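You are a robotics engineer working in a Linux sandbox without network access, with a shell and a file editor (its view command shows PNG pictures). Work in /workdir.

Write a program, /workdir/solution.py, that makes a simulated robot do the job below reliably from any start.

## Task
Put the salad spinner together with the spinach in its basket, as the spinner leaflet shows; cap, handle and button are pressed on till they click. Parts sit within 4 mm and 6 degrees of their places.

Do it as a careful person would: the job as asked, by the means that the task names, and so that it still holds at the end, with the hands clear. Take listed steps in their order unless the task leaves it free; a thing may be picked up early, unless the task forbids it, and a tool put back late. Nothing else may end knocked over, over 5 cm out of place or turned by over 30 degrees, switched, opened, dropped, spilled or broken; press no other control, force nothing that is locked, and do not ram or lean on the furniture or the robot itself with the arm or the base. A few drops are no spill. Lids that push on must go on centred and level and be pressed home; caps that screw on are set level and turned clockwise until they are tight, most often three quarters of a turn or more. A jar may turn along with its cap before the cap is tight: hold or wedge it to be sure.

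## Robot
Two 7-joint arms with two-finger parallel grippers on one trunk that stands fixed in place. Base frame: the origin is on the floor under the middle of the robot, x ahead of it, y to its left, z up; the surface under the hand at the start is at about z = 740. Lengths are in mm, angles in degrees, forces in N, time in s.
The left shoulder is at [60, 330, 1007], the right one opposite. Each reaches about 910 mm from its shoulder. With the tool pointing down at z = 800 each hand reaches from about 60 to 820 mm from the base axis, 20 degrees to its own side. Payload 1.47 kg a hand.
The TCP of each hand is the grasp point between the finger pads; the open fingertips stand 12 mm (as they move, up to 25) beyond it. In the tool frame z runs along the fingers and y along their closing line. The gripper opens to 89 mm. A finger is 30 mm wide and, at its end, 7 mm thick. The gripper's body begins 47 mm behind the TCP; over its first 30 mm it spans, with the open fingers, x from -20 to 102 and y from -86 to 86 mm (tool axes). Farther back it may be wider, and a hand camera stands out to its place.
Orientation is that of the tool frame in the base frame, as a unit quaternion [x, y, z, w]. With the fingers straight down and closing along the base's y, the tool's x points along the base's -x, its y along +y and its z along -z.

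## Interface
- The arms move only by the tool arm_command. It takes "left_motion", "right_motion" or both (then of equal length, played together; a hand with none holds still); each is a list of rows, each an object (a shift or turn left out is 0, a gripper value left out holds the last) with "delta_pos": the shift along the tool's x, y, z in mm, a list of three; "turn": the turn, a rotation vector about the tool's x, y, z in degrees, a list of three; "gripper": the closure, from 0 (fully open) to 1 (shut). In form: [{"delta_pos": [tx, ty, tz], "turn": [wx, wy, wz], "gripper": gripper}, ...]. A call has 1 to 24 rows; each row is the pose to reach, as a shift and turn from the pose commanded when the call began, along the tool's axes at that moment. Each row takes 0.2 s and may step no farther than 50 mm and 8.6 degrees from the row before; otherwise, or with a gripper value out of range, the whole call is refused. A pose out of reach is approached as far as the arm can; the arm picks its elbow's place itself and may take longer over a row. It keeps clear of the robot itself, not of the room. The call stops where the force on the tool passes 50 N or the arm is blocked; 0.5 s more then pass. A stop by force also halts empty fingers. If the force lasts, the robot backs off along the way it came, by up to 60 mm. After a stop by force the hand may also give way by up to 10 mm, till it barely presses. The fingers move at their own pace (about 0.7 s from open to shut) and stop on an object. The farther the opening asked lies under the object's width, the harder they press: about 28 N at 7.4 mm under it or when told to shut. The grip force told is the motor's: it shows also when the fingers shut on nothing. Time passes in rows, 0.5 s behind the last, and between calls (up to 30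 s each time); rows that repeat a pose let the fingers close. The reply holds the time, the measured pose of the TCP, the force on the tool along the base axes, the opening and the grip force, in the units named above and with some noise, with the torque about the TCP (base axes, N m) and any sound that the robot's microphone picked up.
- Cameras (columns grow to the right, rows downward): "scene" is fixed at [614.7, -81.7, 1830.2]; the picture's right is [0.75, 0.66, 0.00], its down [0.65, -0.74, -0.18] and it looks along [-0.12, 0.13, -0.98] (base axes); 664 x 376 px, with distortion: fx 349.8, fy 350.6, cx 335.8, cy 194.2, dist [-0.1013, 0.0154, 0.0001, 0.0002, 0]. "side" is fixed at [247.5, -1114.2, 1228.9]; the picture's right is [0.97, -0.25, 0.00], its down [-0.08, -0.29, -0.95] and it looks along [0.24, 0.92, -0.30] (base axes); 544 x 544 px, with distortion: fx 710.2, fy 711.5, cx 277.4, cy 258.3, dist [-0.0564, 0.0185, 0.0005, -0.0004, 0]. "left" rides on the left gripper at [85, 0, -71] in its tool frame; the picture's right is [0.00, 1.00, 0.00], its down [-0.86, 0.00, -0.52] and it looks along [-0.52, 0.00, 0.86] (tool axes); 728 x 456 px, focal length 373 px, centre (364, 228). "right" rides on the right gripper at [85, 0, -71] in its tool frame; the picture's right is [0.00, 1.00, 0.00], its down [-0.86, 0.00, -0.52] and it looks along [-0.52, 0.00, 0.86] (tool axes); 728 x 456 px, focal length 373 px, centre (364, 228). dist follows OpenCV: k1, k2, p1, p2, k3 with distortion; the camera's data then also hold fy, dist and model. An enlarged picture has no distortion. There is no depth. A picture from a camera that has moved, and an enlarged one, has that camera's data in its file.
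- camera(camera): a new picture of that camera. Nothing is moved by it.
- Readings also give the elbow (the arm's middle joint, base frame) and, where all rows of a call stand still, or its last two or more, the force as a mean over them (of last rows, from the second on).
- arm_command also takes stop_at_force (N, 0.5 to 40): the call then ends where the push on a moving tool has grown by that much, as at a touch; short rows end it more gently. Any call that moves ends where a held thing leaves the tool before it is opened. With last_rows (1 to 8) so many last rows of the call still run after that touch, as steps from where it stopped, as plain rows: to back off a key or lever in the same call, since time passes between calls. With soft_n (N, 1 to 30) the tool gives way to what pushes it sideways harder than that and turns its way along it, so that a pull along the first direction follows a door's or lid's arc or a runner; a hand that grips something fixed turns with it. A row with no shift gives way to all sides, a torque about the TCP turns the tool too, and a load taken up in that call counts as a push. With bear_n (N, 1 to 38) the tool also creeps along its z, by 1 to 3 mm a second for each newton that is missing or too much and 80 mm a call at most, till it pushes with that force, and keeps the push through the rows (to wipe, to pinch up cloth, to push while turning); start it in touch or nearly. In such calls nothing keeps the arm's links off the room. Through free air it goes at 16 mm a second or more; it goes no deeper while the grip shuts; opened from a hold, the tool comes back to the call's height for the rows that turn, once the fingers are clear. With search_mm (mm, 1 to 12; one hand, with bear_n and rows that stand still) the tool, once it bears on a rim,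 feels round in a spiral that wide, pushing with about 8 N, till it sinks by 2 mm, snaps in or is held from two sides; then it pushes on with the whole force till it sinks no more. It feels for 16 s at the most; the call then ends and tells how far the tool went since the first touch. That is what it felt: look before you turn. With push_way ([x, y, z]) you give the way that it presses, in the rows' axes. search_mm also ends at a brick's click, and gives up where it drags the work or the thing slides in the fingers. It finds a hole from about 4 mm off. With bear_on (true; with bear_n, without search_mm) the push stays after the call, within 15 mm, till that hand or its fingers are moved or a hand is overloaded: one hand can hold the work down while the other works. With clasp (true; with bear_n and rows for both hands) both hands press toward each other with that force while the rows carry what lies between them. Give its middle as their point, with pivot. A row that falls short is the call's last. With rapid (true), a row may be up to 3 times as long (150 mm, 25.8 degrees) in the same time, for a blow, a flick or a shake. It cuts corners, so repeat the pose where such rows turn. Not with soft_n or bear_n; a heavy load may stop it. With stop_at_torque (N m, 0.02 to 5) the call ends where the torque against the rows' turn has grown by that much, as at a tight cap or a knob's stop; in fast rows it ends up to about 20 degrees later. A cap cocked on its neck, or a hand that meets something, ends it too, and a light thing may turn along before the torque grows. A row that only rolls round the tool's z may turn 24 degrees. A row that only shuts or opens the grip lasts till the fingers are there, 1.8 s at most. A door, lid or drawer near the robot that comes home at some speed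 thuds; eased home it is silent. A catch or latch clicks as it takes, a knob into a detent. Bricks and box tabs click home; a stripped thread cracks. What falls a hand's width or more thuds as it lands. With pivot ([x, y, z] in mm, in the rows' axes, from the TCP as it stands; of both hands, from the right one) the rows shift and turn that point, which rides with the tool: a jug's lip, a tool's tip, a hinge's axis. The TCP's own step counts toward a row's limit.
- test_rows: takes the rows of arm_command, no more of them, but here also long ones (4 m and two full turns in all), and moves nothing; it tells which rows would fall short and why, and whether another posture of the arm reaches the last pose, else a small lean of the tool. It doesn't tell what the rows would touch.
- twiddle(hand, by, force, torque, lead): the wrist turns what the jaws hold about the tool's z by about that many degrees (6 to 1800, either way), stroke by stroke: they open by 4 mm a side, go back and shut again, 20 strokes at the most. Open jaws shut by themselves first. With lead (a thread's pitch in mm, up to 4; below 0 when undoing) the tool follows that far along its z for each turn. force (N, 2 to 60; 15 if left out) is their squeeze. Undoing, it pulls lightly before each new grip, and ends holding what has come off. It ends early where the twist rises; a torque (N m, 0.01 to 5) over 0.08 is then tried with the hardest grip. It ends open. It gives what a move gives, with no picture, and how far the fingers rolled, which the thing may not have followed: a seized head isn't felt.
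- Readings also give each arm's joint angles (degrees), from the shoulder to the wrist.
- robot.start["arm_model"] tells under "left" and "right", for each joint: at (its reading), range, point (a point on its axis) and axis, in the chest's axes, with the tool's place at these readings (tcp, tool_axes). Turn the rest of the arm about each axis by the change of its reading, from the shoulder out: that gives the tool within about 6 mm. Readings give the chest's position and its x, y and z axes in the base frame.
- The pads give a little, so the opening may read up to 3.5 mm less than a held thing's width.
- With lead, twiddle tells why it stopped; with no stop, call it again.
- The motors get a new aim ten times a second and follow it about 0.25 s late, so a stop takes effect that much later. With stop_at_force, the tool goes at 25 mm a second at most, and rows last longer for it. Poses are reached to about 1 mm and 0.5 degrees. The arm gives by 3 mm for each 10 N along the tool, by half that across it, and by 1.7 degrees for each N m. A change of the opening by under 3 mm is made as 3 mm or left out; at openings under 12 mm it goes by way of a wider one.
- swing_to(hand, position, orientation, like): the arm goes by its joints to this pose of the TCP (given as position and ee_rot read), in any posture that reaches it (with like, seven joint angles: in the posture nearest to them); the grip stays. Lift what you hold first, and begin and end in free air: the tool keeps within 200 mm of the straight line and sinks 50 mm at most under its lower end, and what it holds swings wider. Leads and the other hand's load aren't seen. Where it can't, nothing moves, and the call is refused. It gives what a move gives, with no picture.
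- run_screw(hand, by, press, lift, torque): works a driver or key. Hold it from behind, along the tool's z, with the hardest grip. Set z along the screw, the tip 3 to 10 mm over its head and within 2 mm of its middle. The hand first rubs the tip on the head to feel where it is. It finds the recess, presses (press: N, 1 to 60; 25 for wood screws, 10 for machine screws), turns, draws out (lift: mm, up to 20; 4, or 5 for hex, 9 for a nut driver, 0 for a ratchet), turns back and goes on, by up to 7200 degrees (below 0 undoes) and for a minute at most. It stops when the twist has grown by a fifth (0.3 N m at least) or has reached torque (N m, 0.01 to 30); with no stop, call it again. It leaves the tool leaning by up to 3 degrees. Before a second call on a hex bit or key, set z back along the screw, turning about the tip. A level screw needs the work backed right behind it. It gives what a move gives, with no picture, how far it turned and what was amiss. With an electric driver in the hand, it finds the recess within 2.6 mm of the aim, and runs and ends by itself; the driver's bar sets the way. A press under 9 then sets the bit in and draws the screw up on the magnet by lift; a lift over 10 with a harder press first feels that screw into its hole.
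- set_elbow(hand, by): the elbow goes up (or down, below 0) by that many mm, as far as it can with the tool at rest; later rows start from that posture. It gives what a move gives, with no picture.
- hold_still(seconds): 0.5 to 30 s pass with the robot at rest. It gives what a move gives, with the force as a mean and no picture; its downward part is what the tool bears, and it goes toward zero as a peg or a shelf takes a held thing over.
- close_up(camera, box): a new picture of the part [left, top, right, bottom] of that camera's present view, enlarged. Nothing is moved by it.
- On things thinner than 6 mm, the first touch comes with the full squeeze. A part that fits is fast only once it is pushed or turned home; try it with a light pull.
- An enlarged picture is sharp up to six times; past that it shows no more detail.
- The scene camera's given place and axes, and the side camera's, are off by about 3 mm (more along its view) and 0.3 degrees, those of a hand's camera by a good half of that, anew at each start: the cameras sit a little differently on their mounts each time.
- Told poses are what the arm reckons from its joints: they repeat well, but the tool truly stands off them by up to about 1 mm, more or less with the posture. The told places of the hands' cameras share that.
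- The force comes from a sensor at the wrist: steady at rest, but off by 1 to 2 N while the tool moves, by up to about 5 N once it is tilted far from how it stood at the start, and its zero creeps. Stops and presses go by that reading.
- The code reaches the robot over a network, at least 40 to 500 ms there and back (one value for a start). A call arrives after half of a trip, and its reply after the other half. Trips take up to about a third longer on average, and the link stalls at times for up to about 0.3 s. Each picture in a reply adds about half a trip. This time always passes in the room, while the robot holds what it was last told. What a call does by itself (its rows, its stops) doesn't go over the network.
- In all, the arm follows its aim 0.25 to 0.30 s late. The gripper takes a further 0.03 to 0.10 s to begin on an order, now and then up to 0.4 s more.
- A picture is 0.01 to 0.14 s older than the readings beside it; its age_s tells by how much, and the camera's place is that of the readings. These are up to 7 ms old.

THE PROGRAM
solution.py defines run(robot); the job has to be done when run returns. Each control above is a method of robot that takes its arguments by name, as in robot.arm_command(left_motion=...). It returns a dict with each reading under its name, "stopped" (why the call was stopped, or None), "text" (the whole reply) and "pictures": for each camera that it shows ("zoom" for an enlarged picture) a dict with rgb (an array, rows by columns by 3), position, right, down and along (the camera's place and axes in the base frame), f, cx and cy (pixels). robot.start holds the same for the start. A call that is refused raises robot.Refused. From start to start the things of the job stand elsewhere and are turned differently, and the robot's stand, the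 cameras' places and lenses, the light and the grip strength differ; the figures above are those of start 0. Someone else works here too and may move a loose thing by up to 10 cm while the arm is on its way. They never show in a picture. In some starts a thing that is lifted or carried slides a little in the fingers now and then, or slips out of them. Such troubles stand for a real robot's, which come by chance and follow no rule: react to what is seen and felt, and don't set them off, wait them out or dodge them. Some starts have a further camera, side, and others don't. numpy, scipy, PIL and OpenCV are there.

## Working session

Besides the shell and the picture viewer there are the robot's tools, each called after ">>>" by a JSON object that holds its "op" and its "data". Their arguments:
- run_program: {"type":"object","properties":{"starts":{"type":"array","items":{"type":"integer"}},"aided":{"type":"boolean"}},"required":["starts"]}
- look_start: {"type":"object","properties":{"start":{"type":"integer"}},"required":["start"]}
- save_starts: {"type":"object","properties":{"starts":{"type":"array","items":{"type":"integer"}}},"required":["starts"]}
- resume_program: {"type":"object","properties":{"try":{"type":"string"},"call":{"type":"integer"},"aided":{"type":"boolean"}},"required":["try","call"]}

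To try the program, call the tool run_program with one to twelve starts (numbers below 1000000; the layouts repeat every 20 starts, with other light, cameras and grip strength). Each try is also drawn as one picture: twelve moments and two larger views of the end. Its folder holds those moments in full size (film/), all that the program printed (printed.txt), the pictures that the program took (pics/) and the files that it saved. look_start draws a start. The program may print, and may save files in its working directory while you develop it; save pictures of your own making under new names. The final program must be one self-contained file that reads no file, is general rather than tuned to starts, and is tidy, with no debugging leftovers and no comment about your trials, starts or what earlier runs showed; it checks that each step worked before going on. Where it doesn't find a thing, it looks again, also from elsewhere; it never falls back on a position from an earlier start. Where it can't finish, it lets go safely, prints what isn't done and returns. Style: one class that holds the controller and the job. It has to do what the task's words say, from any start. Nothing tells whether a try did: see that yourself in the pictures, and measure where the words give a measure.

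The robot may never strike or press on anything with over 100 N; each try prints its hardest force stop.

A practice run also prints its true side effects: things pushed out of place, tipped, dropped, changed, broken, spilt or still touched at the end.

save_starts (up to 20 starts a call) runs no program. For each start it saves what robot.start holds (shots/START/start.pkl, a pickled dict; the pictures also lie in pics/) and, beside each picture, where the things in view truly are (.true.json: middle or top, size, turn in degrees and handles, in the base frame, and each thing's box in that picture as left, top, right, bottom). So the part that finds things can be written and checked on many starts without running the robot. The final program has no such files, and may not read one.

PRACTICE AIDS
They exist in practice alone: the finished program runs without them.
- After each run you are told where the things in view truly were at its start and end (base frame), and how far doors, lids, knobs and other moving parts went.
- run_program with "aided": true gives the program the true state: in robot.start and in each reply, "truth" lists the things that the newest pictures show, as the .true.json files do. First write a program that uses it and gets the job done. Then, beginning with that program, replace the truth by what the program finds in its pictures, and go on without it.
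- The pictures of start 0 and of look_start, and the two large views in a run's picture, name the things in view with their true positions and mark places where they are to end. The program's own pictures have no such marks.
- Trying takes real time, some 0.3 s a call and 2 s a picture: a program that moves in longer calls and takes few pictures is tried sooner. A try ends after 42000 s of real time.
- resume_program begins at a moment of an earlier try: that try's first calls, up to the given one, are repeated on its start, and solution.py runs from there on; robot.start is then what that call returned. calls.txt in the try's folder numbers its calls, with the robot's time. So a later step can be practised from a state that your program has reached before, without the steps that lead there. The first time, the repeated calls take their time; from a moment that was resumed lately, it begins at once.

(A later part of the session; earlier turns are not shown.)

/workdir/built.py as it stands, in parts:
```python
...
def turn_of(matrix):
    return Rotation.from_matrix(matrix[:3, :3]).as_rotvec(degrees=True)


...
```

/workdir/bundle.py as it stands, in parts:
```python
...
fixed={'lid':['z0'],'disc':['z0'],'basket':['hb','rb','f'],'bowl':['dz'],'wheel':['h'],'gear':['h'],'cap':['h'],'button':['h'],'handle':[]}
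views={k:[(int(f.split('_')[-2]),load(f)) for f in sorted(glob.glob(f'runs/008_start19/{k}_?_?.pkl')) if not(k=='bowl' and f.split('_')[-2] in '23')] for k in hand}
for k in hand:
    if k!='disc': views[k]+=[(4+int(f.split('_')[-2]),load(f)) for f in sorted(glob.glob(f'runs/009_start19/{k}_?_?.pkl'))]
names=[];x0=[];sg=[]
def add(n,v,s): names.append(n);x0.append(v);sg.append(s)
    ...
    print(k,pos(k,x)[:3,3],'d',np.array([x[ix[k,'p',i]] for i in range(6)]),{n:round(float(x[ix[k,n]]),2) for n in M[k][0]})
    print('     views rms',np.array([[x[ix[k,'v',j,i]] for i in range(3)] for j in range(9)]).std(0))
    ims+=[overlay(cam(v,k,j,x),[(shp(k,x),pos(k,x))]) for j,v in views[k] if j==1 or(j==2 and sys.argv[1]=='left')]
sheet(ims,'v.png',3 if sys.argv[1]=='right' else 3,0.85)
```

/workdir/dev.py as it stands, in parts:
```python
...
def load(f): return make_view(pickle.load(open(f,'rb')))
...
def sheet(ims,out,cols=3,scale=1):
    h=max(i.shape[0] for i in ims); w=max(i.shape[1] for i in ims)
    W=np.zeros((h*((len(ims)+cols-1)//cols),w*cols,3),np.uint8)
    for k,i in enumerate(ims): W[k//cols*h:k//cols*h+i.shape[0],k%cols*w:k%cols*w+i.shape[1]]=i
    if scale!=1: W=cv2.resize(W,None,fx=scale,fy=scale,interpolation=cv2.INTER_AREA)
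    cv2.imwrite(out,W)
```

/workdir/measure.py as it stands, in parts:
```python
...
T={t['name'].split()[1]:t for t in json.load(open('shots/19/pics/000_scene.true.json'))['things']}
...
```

View /workdir/v.png

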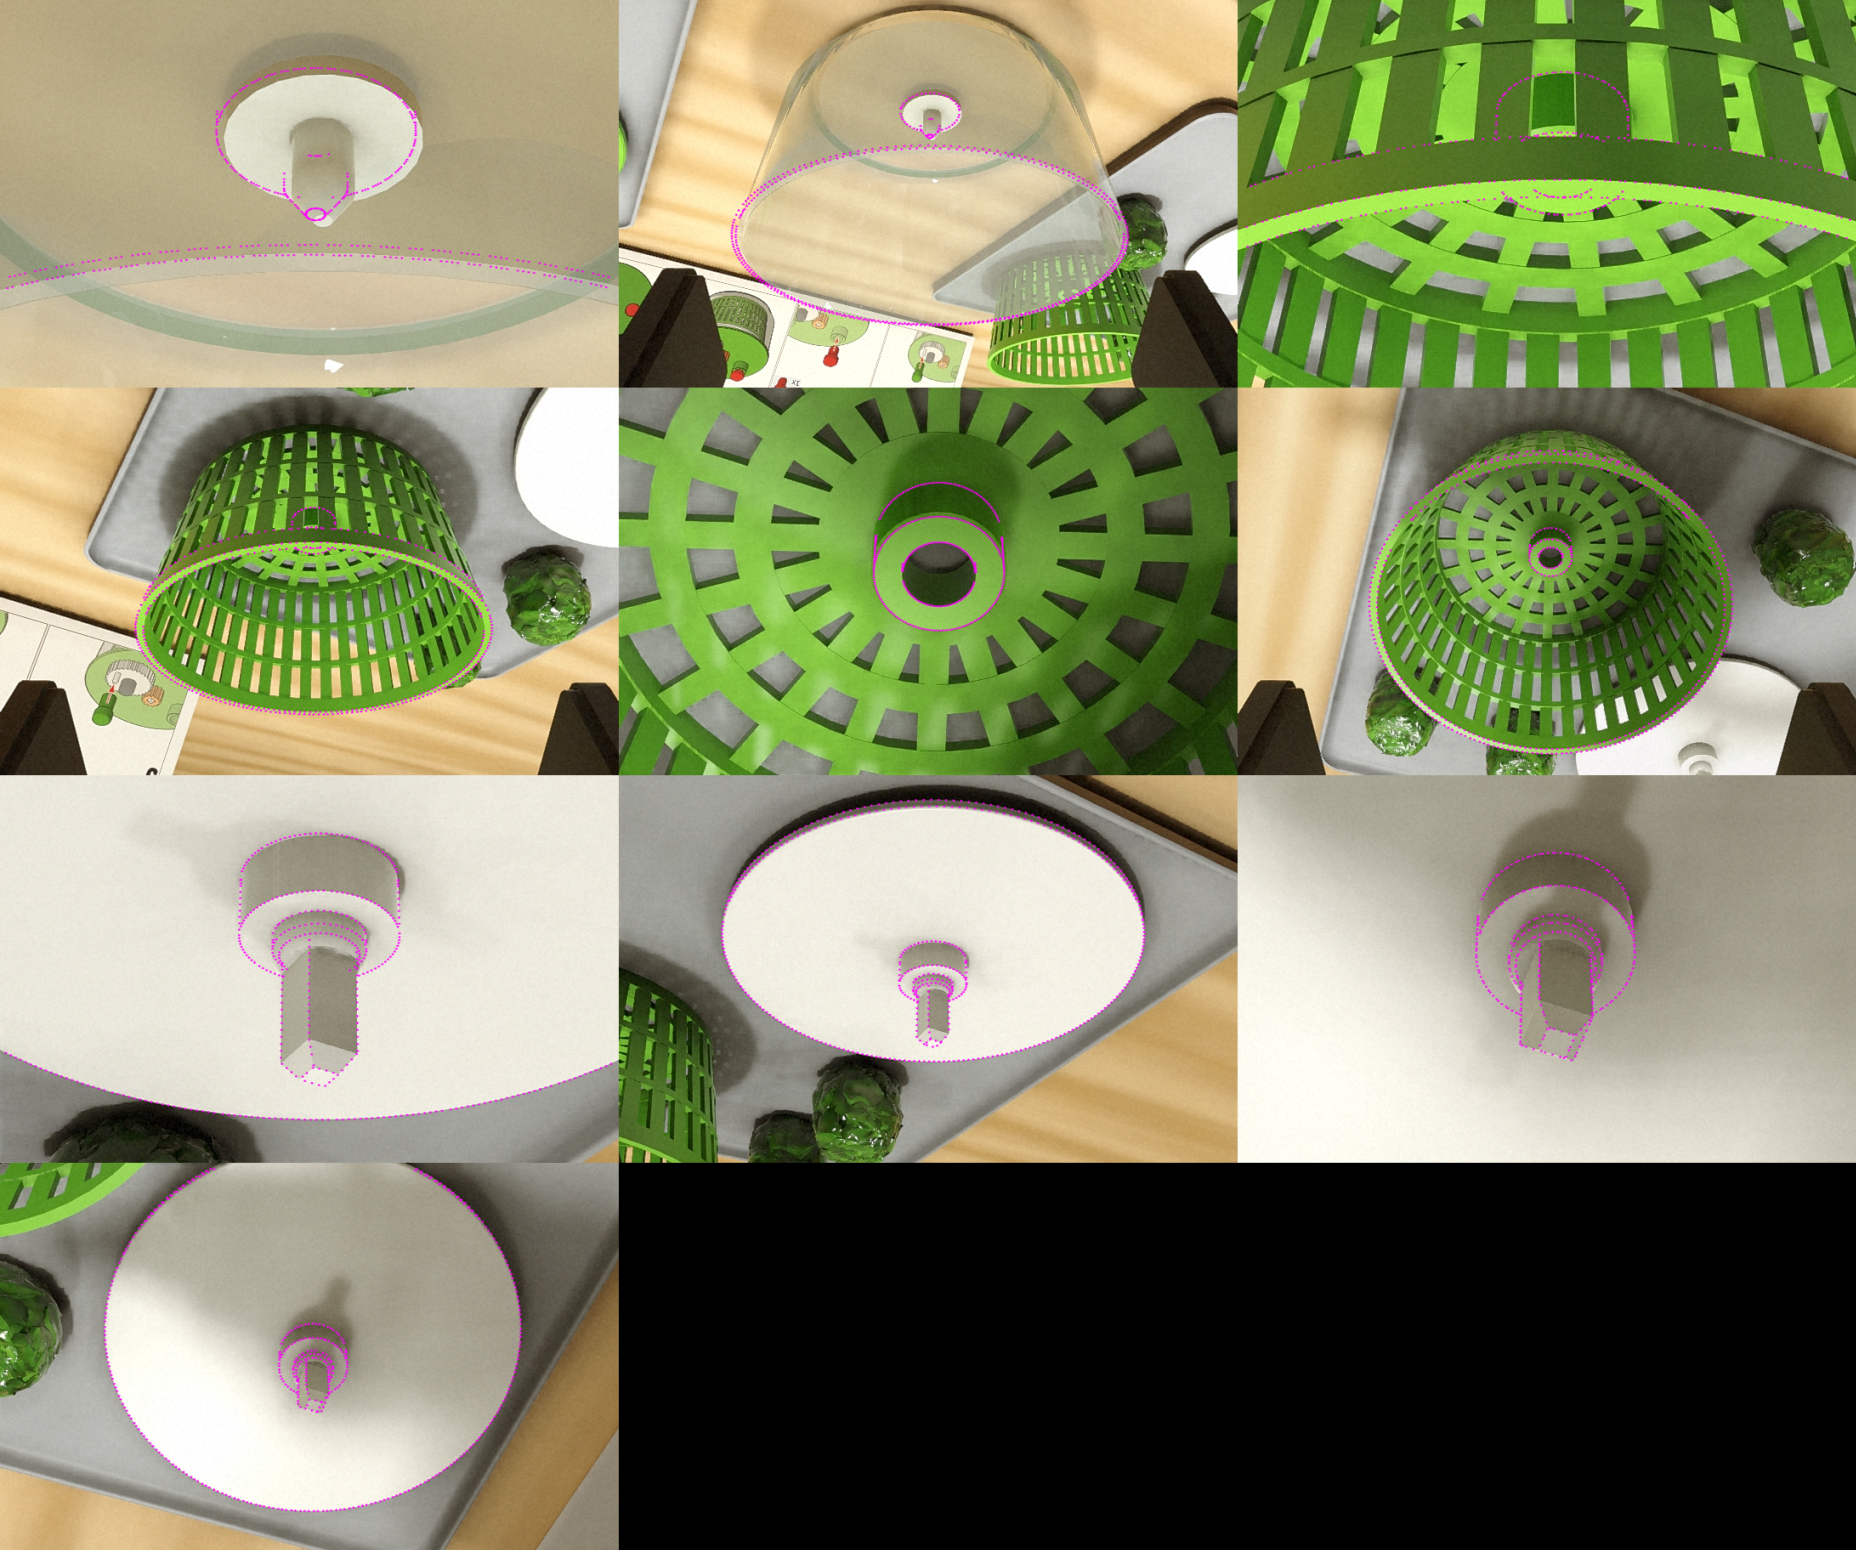

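```bash
cd /workdir; cat > t5.py <<'E'
s=open('bundle.py').read()
a=s.index("views={k:"); b=s.index("names=[];")
new='''
def load2(f):
    v=load(f); st=pickle.load(open(f[:-3]+'state','rb')); h=sys.argv[1]
    p=np.array(st[h+'_position']); Rq=Rotation.from_quat(st[h+'_ee_rot']).as_matrix()
    R=v.axes.T@np.array([[0,1,0],[-.8563,0,-.5165],[-.5165,0,.8563]])
    if sys.argv[3]=='tcp': v.origin=p+R@[85,0,-71]
    print(f[-14:],turn_of(R.T@Rq),v.origin-p-R@[85,0,-71]) if sys.argv[3]=='show' and f[-5]=='0' else 0
    return v
hand=[k for k in hand if k!='disc']
views={k:[(4+int(f.split('_')[-2]),load2(f)) for f in sorted(glob.glob(f'runs/009_start19/{k}_?_?.pkl'))] for k in hand}
'''
s=s[:a]+new+s[b:]
s=s.replace("for i in range(3)] for j in range(9)]).std(0))","for i in range(3)] for j in range(4,9)]).std(0))").replace("0,0.2)","0,0.4)").replace("sheet(ims","0 and sheet(ims")
exec(s)
E
python3 t5.py right 0.001 show | cut -c1-120; python3 t5.py right 0.001 tcp | cut -c1-220;  python3 t5.py left 0.001 cam | cut -c1-120; python3 t5.py left 0.001 tcp | cut -c1-250
```

```text
19/lid_0_0.pkl [ 0.01  0.08 -0.13] [-0.99 -0.54 -0.3 ]
19/lid_1_0.pkl [0.04 0.06 0.11] [-1.26 -0.87 -0.37]
19/lid_2_0.pkl [ 0.07  0.16 -0.04] [-1.4  -0.67 -1.24]
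19/lid_3_0.pkl [-0.04 -0.02  0.1 ] [-1.5  -0.78 -0.57]
19/lid_4_0.pkl [0.05 0.04 0.01] [-0.91 -0.34 -0.34]
/wheel_0_0.pkl [ 0.03  0.04 -0.08] [-1.05 -0.39  0.04]
/wheel_1_0.pkl [0.06 0.11 0.05] [-1.22 -0.2  -0.67]
/wheel_2_0.pkl [ 0.04 -0.15  0.03] [-1.18 -0.93 -0.1 ]
/wheel_3_0.pkl [-0.03 -0.05  0.1 ] [-1.14 -0.64 -0.41]
/wheel_4_0.pkl [0.04 0.14 0.12] [-1.47 -0.26 -0.92]
9/gear_0_0.pkl [0.09 0.07 0.11] [-0.79 -0.27 -0.4 ]
9/gear_1_0.pkl [0.01 0.1  0.11] [-1.51 -0.42 -0.91]
9/gear_2_0.pkl [0.01 0.06 0.03] [-1.53 -0.33 -0.89]
9/gear_3_0.pkl [-0.02 -0.03  0.03] [-1.61 -0.69 -0.95]
9/gear_4_0.pkl [-0.03 -0.06  0.01] [-1.16 -0.8  -0.21]
19/cap_0_0.pkl [-0.05  0.14 -0.05] [-0.9  -0.23 -0.43]
19/cap_1_0.pkl [0.03 0.16 0.14] [-0.86 -0.16 -0.73]
19/cap_2_0.pkl [ 0.17 -0.15  0.07] [-0.77 -0.28 -0.54]
19/cap_3_0.pkl [-0.05 -0.11  0.13] [-0.51 -0.86 -0.7 ]
19/cap_4_0.pkl [-0.01  0.    0.13] [-1.01 -0.46 -0.1 ]
button_0_0.pkl [ 0.03  0.13 -0.04] [-0.92  0.01 -0.29]
button_1_0.pkl [-0.05  0.1   0.44] [-0.95 -0.51 -0.83]
button_2_0.pkl [ 0.02 -0.05 -0.03] [-1.09 -0.57 -0.21]
button_3_0.pkl [ 0.03 -0.06  0.06] [-1.37 -0.47 -0.55]
button_4_0.pkl [0.04 0.1  0.1 ] [-0.71 -1.4  -0.52]
handle_0_0.pkl [-0.08  0.08 -0.11] [-0.87 -0.42 -0.52]
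handle_1_0.pkl [0.09 0.09 0.03] [-1.01 -0.43 -0.04]
handle_2_0.pkl [ 0.16 -0.06  0.13] [-0.95 -0.44 -0.28]
handle_3_0.pkl [-0.04 -0.16  0.1 ] [-0.93 -0.49 -0.27]
handle_4_0.pkl [0.18 0.11 0.09] [-0.99 -0.48 -0.63]
mount [-0.29 -0.03 -2.65  0.12  0.05 -0.09 -0.  ]
lid [ 550.09 -149.24  742.85] d [-0.91 -1.24 -1.15  0.   -0.    0.04] {'r': 90.64, 'z0': 6.0, 'h': 7.74, 'c': 0.04, 'hol
     views rms [0.89 0.82 1.6 ]
wheel [ 402.67 -139.78  744.22] d [-0.33 -0.78  0.22 -0.   -0.    0.61] {'tip': 30.73, 'root': 28.14, 'tw': 0.89, 'rw': 
     views rms [0.51 0.26 0.64]
gear [ 606.37 -277.7   744.31] d [-0.63 -0.7   0.31 -0.   -0.    0.62] {'tip': 13.04, 'root': 10.39, 'tw': 0.91, 'rw': 1
     views rms [0.42 0.17 0.27]
cap [ 476.17 -279.86  743.99] d [-0.83 -0.86 -0.01 -0.    0.    0.  ] {'r': 9.47, 'h': 14.94, 'f': 1.89}
     views rms [0.17 0.16 0.13]
button [ 553.14 -280.91  744.09] d [-0.86 -0.91  0.09  0.    0.   -0.  ] {'r': 12.99, 'h': 30.0, 'f': 2.89, 'hz': 19.81,
     views rms [0.16 0.3  0.34]
handle [ 346.04 -262.19  753.11] d [-1.06 -0.88 -0.01 -0.58  0.   -0.1 ] {'r': 11.51, 'h': 35.75, 'f': 3.9, 'z1': 18.55,
     views rms [0.2  0.25 0.28]
mount [-0.34 -0.12 -2.05  0.07  0.05 -0.09 -0.  ]
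lid [ 551.25 -148.63  742.73] d [ 0.25 -0.63 -1.27  0.   -0.    0.09] {'r': 90.71, 'z0': 6.0, 'h': 7.54, 'c': 0.03, 'hole': 7.93, 'sx': -51.11, 'so': 14.5, 'si': 9.5, 'sh': 24.73, 'sc': 0.8, 'ax': 43.41, 'ar': 5.11, 'ah'
     views rms [0.93 0.82 1.77]
wheel [ 403.43 -139.39  743.95] d [ 0.43 -0.39 -0.05 -0.   -0.    0.59] {'tip': 30.66, 'root': 28.06, 'tw': 0.89, 'rw': 1.97, 'h': 13.04, 'hole': 5.47, 'pr': 3.51, 'px': 20.64, 'ph': 27.06, 'pc': 2.55, 'pt': 2.04}
     views rms [0.18 0.31 0.43]
gear [ 607.42 -277.41  744.7 ] d [ 0.42 -0.41  0.7  -0.   -0.    0.61] {'tip': 13.0, 'root': 10.35, 'tw': 0.92, 'rw': 1.79, 'h': 15.97, 'sq': 4.42}
     views rms [0.44 0.24 0.42]
cap [ 477.   -279.44  744.35] d [-0.   -0.44  0.35 -0.    0.    0.  ] {'r': 9.45, 'h': 14.92, 'f': 1.91}
     views rms [0.17 0.15 0.17]
button [ 554.13 -280.31  744.17] d [ 0.13 -0.31  0.17  0.    0.   -0.  ] {'r': 12.97, 'h': 30.0, 'f': 2.85, 'hz': 19.86, 's': 9.02, 'c': 2.69, 'cr': 7.0}
     views rms [0.34 0.22 0.29]
handle [ 346.97 -261.74  752.84] d [-0.13 -0.43 -0.28 -0.33  0.   -0.06] {'r': 11.51, 'h': 35.74, 'f': 3.93, 'z1': 18.54, 'z2': 22.76, 's': 9.05}
     views rms [0.18 0.18 0.24]
mount [ 0.74 -0.9  -2.54  0.12  0.26  0.14 -0.  ]
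bowl [427.24  81.51 739.79] d [ 0.24  0.51 -0.21  0.    0.   -0.  ] {'ro': 86.0, 'ri': 83.5, 'h': 95.0, 'dr': 15.96, 'dz
     views rms [0.37 0.32 0.12]
basket [563.83 297.83 743.84] d [-0.17 -0.17 -0.16  0.    0.    0.  ] {'ro': 74.97, 'ri': 71.89, 'h': 70.7, 'hb': 66.0, 
     views rms [0.2  0.17 1.25]
mount [ 0.49  0.33  1.38 -0.28  0.26  0.21 -0.  ]
bowl [426.88  81.74 739.9 ] d [-0.12  0.74 -0.1   0.    0.   -0.  ] {'ro': 86.0, 'ri': 83.5, 'h': 95.0, 'dr': 15.6, 'dz': 3.0, 'dh': 7.41, 'pr': 4.91, 'ph': 23.19, 'pc': 5.27, 'pt': 1.48}
     views rms [0.28 0.52 0.3 ]
basket [564.17 298.68 744.38] d [ 0.17  0.68  0.38  0.    0.   -0.  ] {'ro': 73.76, 'ri': 71.07, 'h': 69.67, 'hb': 66.0, 'rb': 73.0, 'ho': 10.46, 'hi': 5.63, 'hh': 14.07, 'f': 3.13}
     views rms [0.29 0.25 0.88]
```

```bash
cd /workdir && ls -la && for f in src/*.py; do echo "=== $f"; cat $f; done
```

```text
total 25800
drwxr-xr-x  7 agent agent    4096 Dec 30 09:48 .
drwxr-xr-x 22 root  root     4096 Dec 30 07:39 ..
-rw-r--r--  1 agent agent   13643 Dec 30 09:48 built.py
-rw-r--r--  1 agent agent    3227 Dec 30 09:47 bundle.py
-rw-r--r--  1 agent agent    1113 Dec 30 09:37 dev.py
-rw-r--r--  1 agent agent    2721 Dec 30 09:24 lib_explore.py
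-rw-r--r--  1 agent agent 3450401 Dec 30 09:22 m_scene0.png
-rw-r--r--  1 agent agent 3642305 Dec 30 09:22 m_scene1.png
-rw-r--r--  1 agent agent 4344930 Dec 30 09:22 m_side0.png
-rw-r--r--  1 agent agent 4267617 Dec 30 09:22 m_side1.png
-rw-r--r--  1 agent agent    2912 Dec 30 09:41 measure.py
-rw-r--r--  1 agent agent     692 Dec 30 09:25 mont.py
drwxr-xr-x  2 agent agent    4096 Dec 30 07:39 pics
drwxr-xr-x 10 agent agent    4096 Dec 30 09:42 runs
drwxr-xr-x 22 agent agent    4096 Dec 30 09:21 shots
-rw-r--r--  1 agent agent    3947 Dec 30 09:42 solution.py
drwxr-xr-x  2 agent agent    4096 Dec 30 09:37 src
drwxr-xr-x  3 agent agent    4096 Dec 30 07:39 start0
-rw-r--r--  1 agent agent   28277 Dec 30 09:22 t1.out
-rw-r--r--  1 agent agent     559 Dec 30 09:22 t1.py
-rw-r--r--  1 agent agent    1240 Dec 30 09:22 t2.py
-rw-r--r--  1 agent agent     605 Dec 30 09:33 t3.py
-rw-r--r--  1 agent agent     484 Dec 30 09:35 t4.py
-rw-r--r--  1 agent agent     858 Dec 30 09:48 t5.py
-rw-r--r--  1 agent agent 3633945 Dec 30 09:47 v.png
-rw-r--r--  1 agent agent 1094144 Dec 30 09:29 v2.png
-rw-r--r--  1 agent agent 3008912 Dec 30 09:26 v3.png
-rw-r--r--  1 agent agent 2837526 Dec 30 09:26 v4.png
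=== src/a_geometry.py
from types import SimpleNamespace as Record

import cv2
import numpy as np
from scipy import ndimage
from scipy.spatial.transform import Rotation

# ------------------------------------------------------------------ geometry

X, Y, Z = np.eye(3)


def unit(v):
    return v / np.maximum(np.linalg.norm(v, axis=-1, keepdims=True), 1e-12)


def turn(vector):
    """Rotation matrix of a rotation vector in degrees."""
    return Rotation.from_rotvec(vector, degrees=True).as_matrix()


def turn_of(matrix):
    return Rotation.from_matrix(matrix[:3, :3]).as_rotvec(degrees=True)


def frame(place=(0, 0, 0), axes=np.eye(3)):
    pose = np.eye(4)
    pose[:3, :3], pose[:3, 3] = axes, place
    return pose


def upright(place, yaw=0.0):
    return frame(place, turn(yaw * Z))


def inverse(pose):
    return frame(-pose[:3, :3].T @ pose[:3, 3], pose[:3, :3].T)


def apply(pose, points):
    return np.asarray(points, float) @ pose[:3, :3].T + pose[:3, 3]


def shifted(pose, by):
    return frame(pose[:3, 3] + by, pose[:3, :3])


def bearing(v):
    return np.degrees(np.arctan2(v[1], v[0]))


def heading(angle):
    return np.array([np.cos(np.radians(angle)), np.sin(np.radians(angle)), 0.0])


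def wrap(angle, period=360.0):
    return (angle + period / 2) % period - period / 2


def lean(pose):
    """Angle between a thing's own axis and the vertical."""
    return np.degrees(np.arccos(np.clip(pose[2, 2], -1, 1)))


def apart(a, b):
    """Level distance between two poses."""
    return np.linalg.norm(a[:2, 3] - b[:2, 3])
=== src/b_shapes.py


# -------------------------------------------------------------- shape models

GRAIN = 0.25


def ring(sides, start=0.0):
    return np.array([heading(start + 360 * i / sides)[:2] for i in range(sides)])


def cogs(teeth, root, tip_width, root_width):
    """Outline of a gear of tip radius 1 that has a tooth on its x axis."""
    tooth = np.array([[root, -root_width], [1, -tip_width], [1, tip_width], [root, root_width]])
    return np.vstack([tooth @ turn(360 * i / teeth * Z)[:2, :2].T for i in range(teeth)])


SQUARE = ring(4, 45) * np.sqrt(2)


def loft(profile, outline=ring(48), at=(0, 0), spacing=0.6, solid=True):
    """A body swept from an outline, scaled by a profile of (radius, height) that runs up its outside.

    It holds points along all edges of its mesh with the normals of the two faces that meet there,
    and a raster of its section for tests of what it hides."""
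    profile, centre = np.array(profile, float), np.array([*at, 0.0])
    grid = np.dstack([profile[:, :1] * outline[:, 0], profile[:, :1] * outline[:, 1],
                      np.repeat(profile[:, 1:], len(outline), 1)])
    beside = np.roll(grid, -1, 1)
    normals = unit(np.cross(beside[1:] - grid[:-1], grid[1:] - beside[:-1]))
    edges = [(grid[1:-1], beside[1:-1], normals[:-1], normals[1:]),
             (grid[:-1], grid[1:], np.roll(normals, 1, 1), normals)]
    start, end, one, other = (np.vstack([e[k].reshape(-1, 3) for e in edges]) for k in range(4))
    count = np.ceil(np.linalg.norm(end - start, axis=1) / spacing).astype(int)
    edge = np.repeat(np.arange(len(count)), count)
    share = np.concatenate([(np.arange(n) + 0.5) / max(n, 1) for n in count])[:, None]
    floor = profile[:, 1].min()
    corners = np.round((profile - [0, floor]) / GRAIN).astype(np.int32)
    section = cv2.fillPoly(np.zeros(corners.max(0)[::-1] + 2, np.uint8), [corners], int(solid))
    dense = np.vstack([np.linspace(a, b, 12) for a, b in zip(outline, np.roll(outline, -1, 0))])
    return Record(points=start[edge] + share * (end - start)[edge] + centre, along=unit(end - start)[edge],
                  one=one[edge], other=other[edge], centre=centre, floor=floor,
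                  section=cv2.erode(section, np.ones((3, 3), np.uint8)) > 0,
                  angles=np.arctan2(dense[:, 1], dense[:, 0]), radii=np.linalg.norm(dense, axis=1))


def inside(body, points):
    local = points - body.centre
    row = np.round((local[..., 2] - body.floor) / GRAIN).astype(int)
    reach = np.hypot(local[..., 0], local[..., 1])
    near = (row >= 0) & (row < body.section.shape[0]) & (reach < body.section.shape[1] * GRAIN * body.radii.max())
    scale = np.interp(np.arctan2(local[near][:, 1], local[near][:, 0]), body.angles, body.radii, period=2 * np.pi)
    column = np.minimum(np.round(reach[near] / scale / GRAIN).astype(int), body.section.shape[1] - 1)
    near[near] = body.section[row[near], column]
    return near


def fingertip(opening):
    """How far the fingertips stand beyond the TCP."""
    return np.sqrt(55.0 ** 2 - (opening / 2 - 9) ** 2) - 30.0


def finger_boxes(opening):
    """The finger on the tool's +y side as boxes (low corner, high corner)."""
    half, tip = opening / 2, fingertip(opening)
    return np.array([[[-15.5, half, tip - 40], [15.5, half + 6.5, tip]],
                     [[-9, half + 6, tip - 55], [9, half + 14, tip - 8]],
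                     [[-14, half + 1, tip - 75], [14, half + 17, tip - 40]]])


def hidden(view, points, bodies):
    """Which points the given (shape, pose) pairs or the fingers hide from a view."""
    steps = np.concatenate([np.arange(0.8, 20, 0.8), np.arange(20, 130, 1.8)])
    rays = points[:, None] + unit(view.origin - points)[:, None] * steps[:, None]
    covered = np.zeros(len(points), bool)
    for shape, pose in bodies:
        local = apply(inverse(pose), rays)
        for body in shape:
            covered |= inside(body, local).any(1)
    return covered | behind_fingers(view, points)


def behind_fingers(view, points, margin=1.2):
    covered = np.zeros(points.shape[:-1], bool)
    if view.tool is None:
        return covered
    eye = apply(inverse(view.tool), view.origin)
    way = apply(inverse(view.tool), points) - eye + 1e-6
    for box in finger_boxes(view.opening):
        for side in (1, -1):
            low, high = np.sort(box * [1, side, 1], 0)
            a, b = (low - margin - eye) / way, (high + margin - eye) / way
            enter, leave = np.minimum(a, b).max(-1), np.maximum(a, b).min(-1)
            covered |= (enter < leave) & (enter < 1) & (leave > 0)
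    return covered


def contour(view, shape, pose, others=(), most=500):
    """The points of a shape's outlines and creases that a view shows, and their directions."""
    eye = apply(inverse(pose), view.origin)
    points, along = [], []
    for body in shape:
        sight = unit(eye - body.points)
        a, b = (sight * body.one).sum(1), (sight * body.other).sum(1)
        sharp = (body.one * body.other).sum(1) < 0.78
        keep = (a * b < 0) | (sharp & (a > 0.1) & (b > 0.1))
        points.append(body.points[keep])
        along.append(body.along[keep])
    points, along = np.vstack(points), np.vstack(along)
    shown = np.flatnonzero(in_picture(view, project(view, apply(pose, points)), 6))
    shown = shown[np.linspace(0, len(shown) - 1, min(len(shown), most)).astype(int)]
    shown = shown[~hidden(view, apply(pose, points[shown]), [(shape, pose), *others])]
    return points[shown], along[shown]
=== src/d_vision.py


# -------------------------------------------------------------------- vision

def make_view(picture, tool=None, opening=0.0):
    """A picture with its camera; for a hand's camera also the tool's pose and the opening."""
    u, _, vt = np.linalg.svd(np.array([picture[k] for k in ('right', 'down', 'along')]))
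    return Record(rgb=np.ascontiguousarray(picture['rgb'][..., :3], np.float32), axes=u @ vt,
                  origin=np.array(picture['position'], float), tool=tool, opening=opening,
                  focal=np.array([picture['f'], picture.get('fy', picture['f'])]),
                  centre=np.array([picture['cx'], picture['cy']]) - 0.5,
                  dist=picture.get('dist'), tensors={})


def project(view, points):
    local = (points - view.origin) @ view.axes.T
    flat = local[..., :2] / np.maximum(local[..., 2:], 1.0)
    if view.dist is not None:
        r2 = np.minimum((flat ** 2).sum(-1, keepdims=True), 2.5)
        flat = flat * (1 + view.dist[0] * r2 + view.dist[1] * r2 ** 2)
    return flat * view.focal + view.centre


def in_picture(view, pixels, border=1):
    rows, columns = view.rgb.shape[:2]
    return ((pixels >= border) & (pixels <= [columns - 1 - border, rows - 1 - border])).all(-1)


def pixels_per_mm(view, point):
    return view.focal[0] / max((point - view.origin) @ view.axes[2], 1.0)


def sample(image, pixels):
    """Bilinear samples of an image at pixels of any shape."""
    flat = pixels.reshape(-1, 2).astype(np.float32)
    padded = np.resize(flat, (-(-len(flat) // 1024), 1024, 2)) if len(flat) else np.zeros((1, 1024, 2), np.float32)
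    values = cv2.remap(image, padded, None, cv2.INTER_LINEAR, borderMode=cv2.BORDER_REPLICATE)
    return values.reshape(-1, *image.shape[2:])[:len(flat)].reshape(*pixels.shape[:-1], *image.shape[2:])


def smooth(view, blur):
    """The picture, blurred, on a scale that gives edges in the shade their due."""
    return cv2.GaussianBlur(16 * np.sqrt(view.rgb + 8), (0, 0), blur)


def tensor(view, blur):
    """Products of the colour gradients: xx, xy, yy."""
    blur = round(max(blur, 0.8) * 4) / 4
    if blur not in view.tensors:
        gy, gx = np.gradient(smooth(view, blur) * blur, axis=(0, 1))
        view.tensors[blur] = np.dstack([(gx * gx).sum(2), (gx * gy).sum(2), (gy * gy).sum(2)]).astype(np.float32)
    return view.tensors[blur]


def edge_normals(view, points, along):
    way = unit(project(view, points + 0.1 * along) - project(view, points))
    return np.stack([-way[..., 1], way[..., 0]], -1)


def edge_score(view, points, along, blur, faint=2.0):
    """How well the picture's edges run along the given ones (about -1 to 1), averaged over the last axis."""
    pixels, n = project(view, points), edge_normals(view, points, along)
    t = sample(tensor(view, blur), pixels)
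    total = t[..., 0] + t[..., 2]
    across = t[..., 0] * n[..., 0] ** 2 + 2 * t[..., 1] * n[..., 0] * n[..., 1] + t[..., 2] * n[..., 1] ** 2
    strength = np.sqrt(total) / (np.sqrt(total) + faint)
    score = strength * (2 * (across / (total + 1e-6)) ** 2 - 0.75) / 1.25
    return np.where(in_picture(view, pixels), score, 0).mean(-1)


def nearest_edges(view, image, pixels, normals, reach):
    """Offset along each normal to the clearest edge within reach, and that edge's strength."""
    offsets = np.arange(-np.ceil(reach) - 2, np.ceil(reach) + 3)
    line = pixels[:, None] + normals[:, None] * offsets[:, None]
    side = 1.5 * normals[:, None, ::-1] * [1, -1]
    colours = (sample(image, line - side) + sample(image, line) + sample(image, line + side)) / 3
    slope = np.linalg.norm(colours[:, 2:] - colours[:, :-2], axis=2) / 2
    before, middle, after = slope[:, :-2], slope[:, 1:-1], slope[:, 2:]
    crest = (middle >= before) & (middle > after) & in_picture(view, line[:, 2:-2])
    merit = crest * np.sqrt(middle) * np.exp(-0.7 * (offsets[2:-2] / reach) ** 2)
    row, best = np.arange(len(pixels)), merit.argmax(1)
    a, b, c = before[row, best], middle[row, best], after[row, best]
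    fraction = np.clip(0.5 * (a - c) / np.minimum(a - 2 * b + c, -1e-6), -0.5, 0.5)
    return offsets[2:-2][best] + fraction, b * crest[row, best]


def nudged(pose, change, axes):
    """A pose shifted along and turned about the given axes, at its own origin."""
    return frame(pose[:3, 3] + axes @ change[:3], turn(axes @ change[3:]) @ pose[:3, :3])


def fit(views, shape, guess, spread, others=(), axes=np.eye(3), reach=2.5):
    """Fit a shape to the edges in some views.

    spread: how far the guess may be off (three shifts, three turns, in the given axes); reach: how far
    from the guess, in mm, edges are sought. Returns the pose and the share of the contour that was found."""
    spread = np.maximum(np.array(spread, float), 1e-4)
    images = [smooth(view, 1.0) for view in views]
    change, found = np.zeros(6), 0.0
    for narrowing in (1, 0.7, 0.45, 0.3, 0.2, 0.12, 0.08):
        pose = nudged(guess, change, axes)
        slopes, gaps, trust, spans = [], [], [], []
        for view, image in zip(views, images):
            points, along = contour(view, shape, pose, others)
            if len(points) < 12:
                continue
            world = apply(pose, points)
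            pixels, normals = project(view, world), edge_normals(view, world, along @ pose[:3, :3].T)
            span = max(2.5, reach * narrowing * pixels_per_mm(view, world.mean(0)))
            gap, strength = nearest_edges(view, image, pixels, normals, span)
            probes = [apply(nudged(guess, change + 0.01 * step, axes), points) for step in np.eye(6)]
            slopes.append(np.stack([((project(view, p) - pixels) * normals).sum(1) / 0.01 for p in probes], 1))
            gaps.append(gap)
            trust.append(np.clip((strength - 0.5) / 2.0, 0, 1))
            spans.append(np.full(len(gap), span))
        if not gaps:
            return Record(pose=guess, found=0.0, doubt=spread)
        slopes, gaps, trust, spans = np.vstack(slopes), np.hstack(gaps), np.hstack(trust), np.hstack(spans)
        step = np.zeros(6)
        for cut in (1.5, 1.0, 0.7, 0.7):
            miss = gaps - slopes @ step
            weight = trust * np.clip(1 - (miss / (cut * spans)) ** 2, 0, 1) ** 2 / spans ** 2
            normal = slopes.T @ (slopes * weight[:, None]) + np.diag(spread ** -2)
            step = np.linalg.solve(normal, slopes.T @ (weight * gaps) - change / spread ** 2)
        change += step
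        found = np.mean((np.abs(gaps - slopes @ step) < 0.55 * spans) & (trust > 0.3))
    return Record(pose=nudged(guess, change, axes), found=found, doubt=np.sqrt(np.diag(np.linalg.inv(normal))))
```

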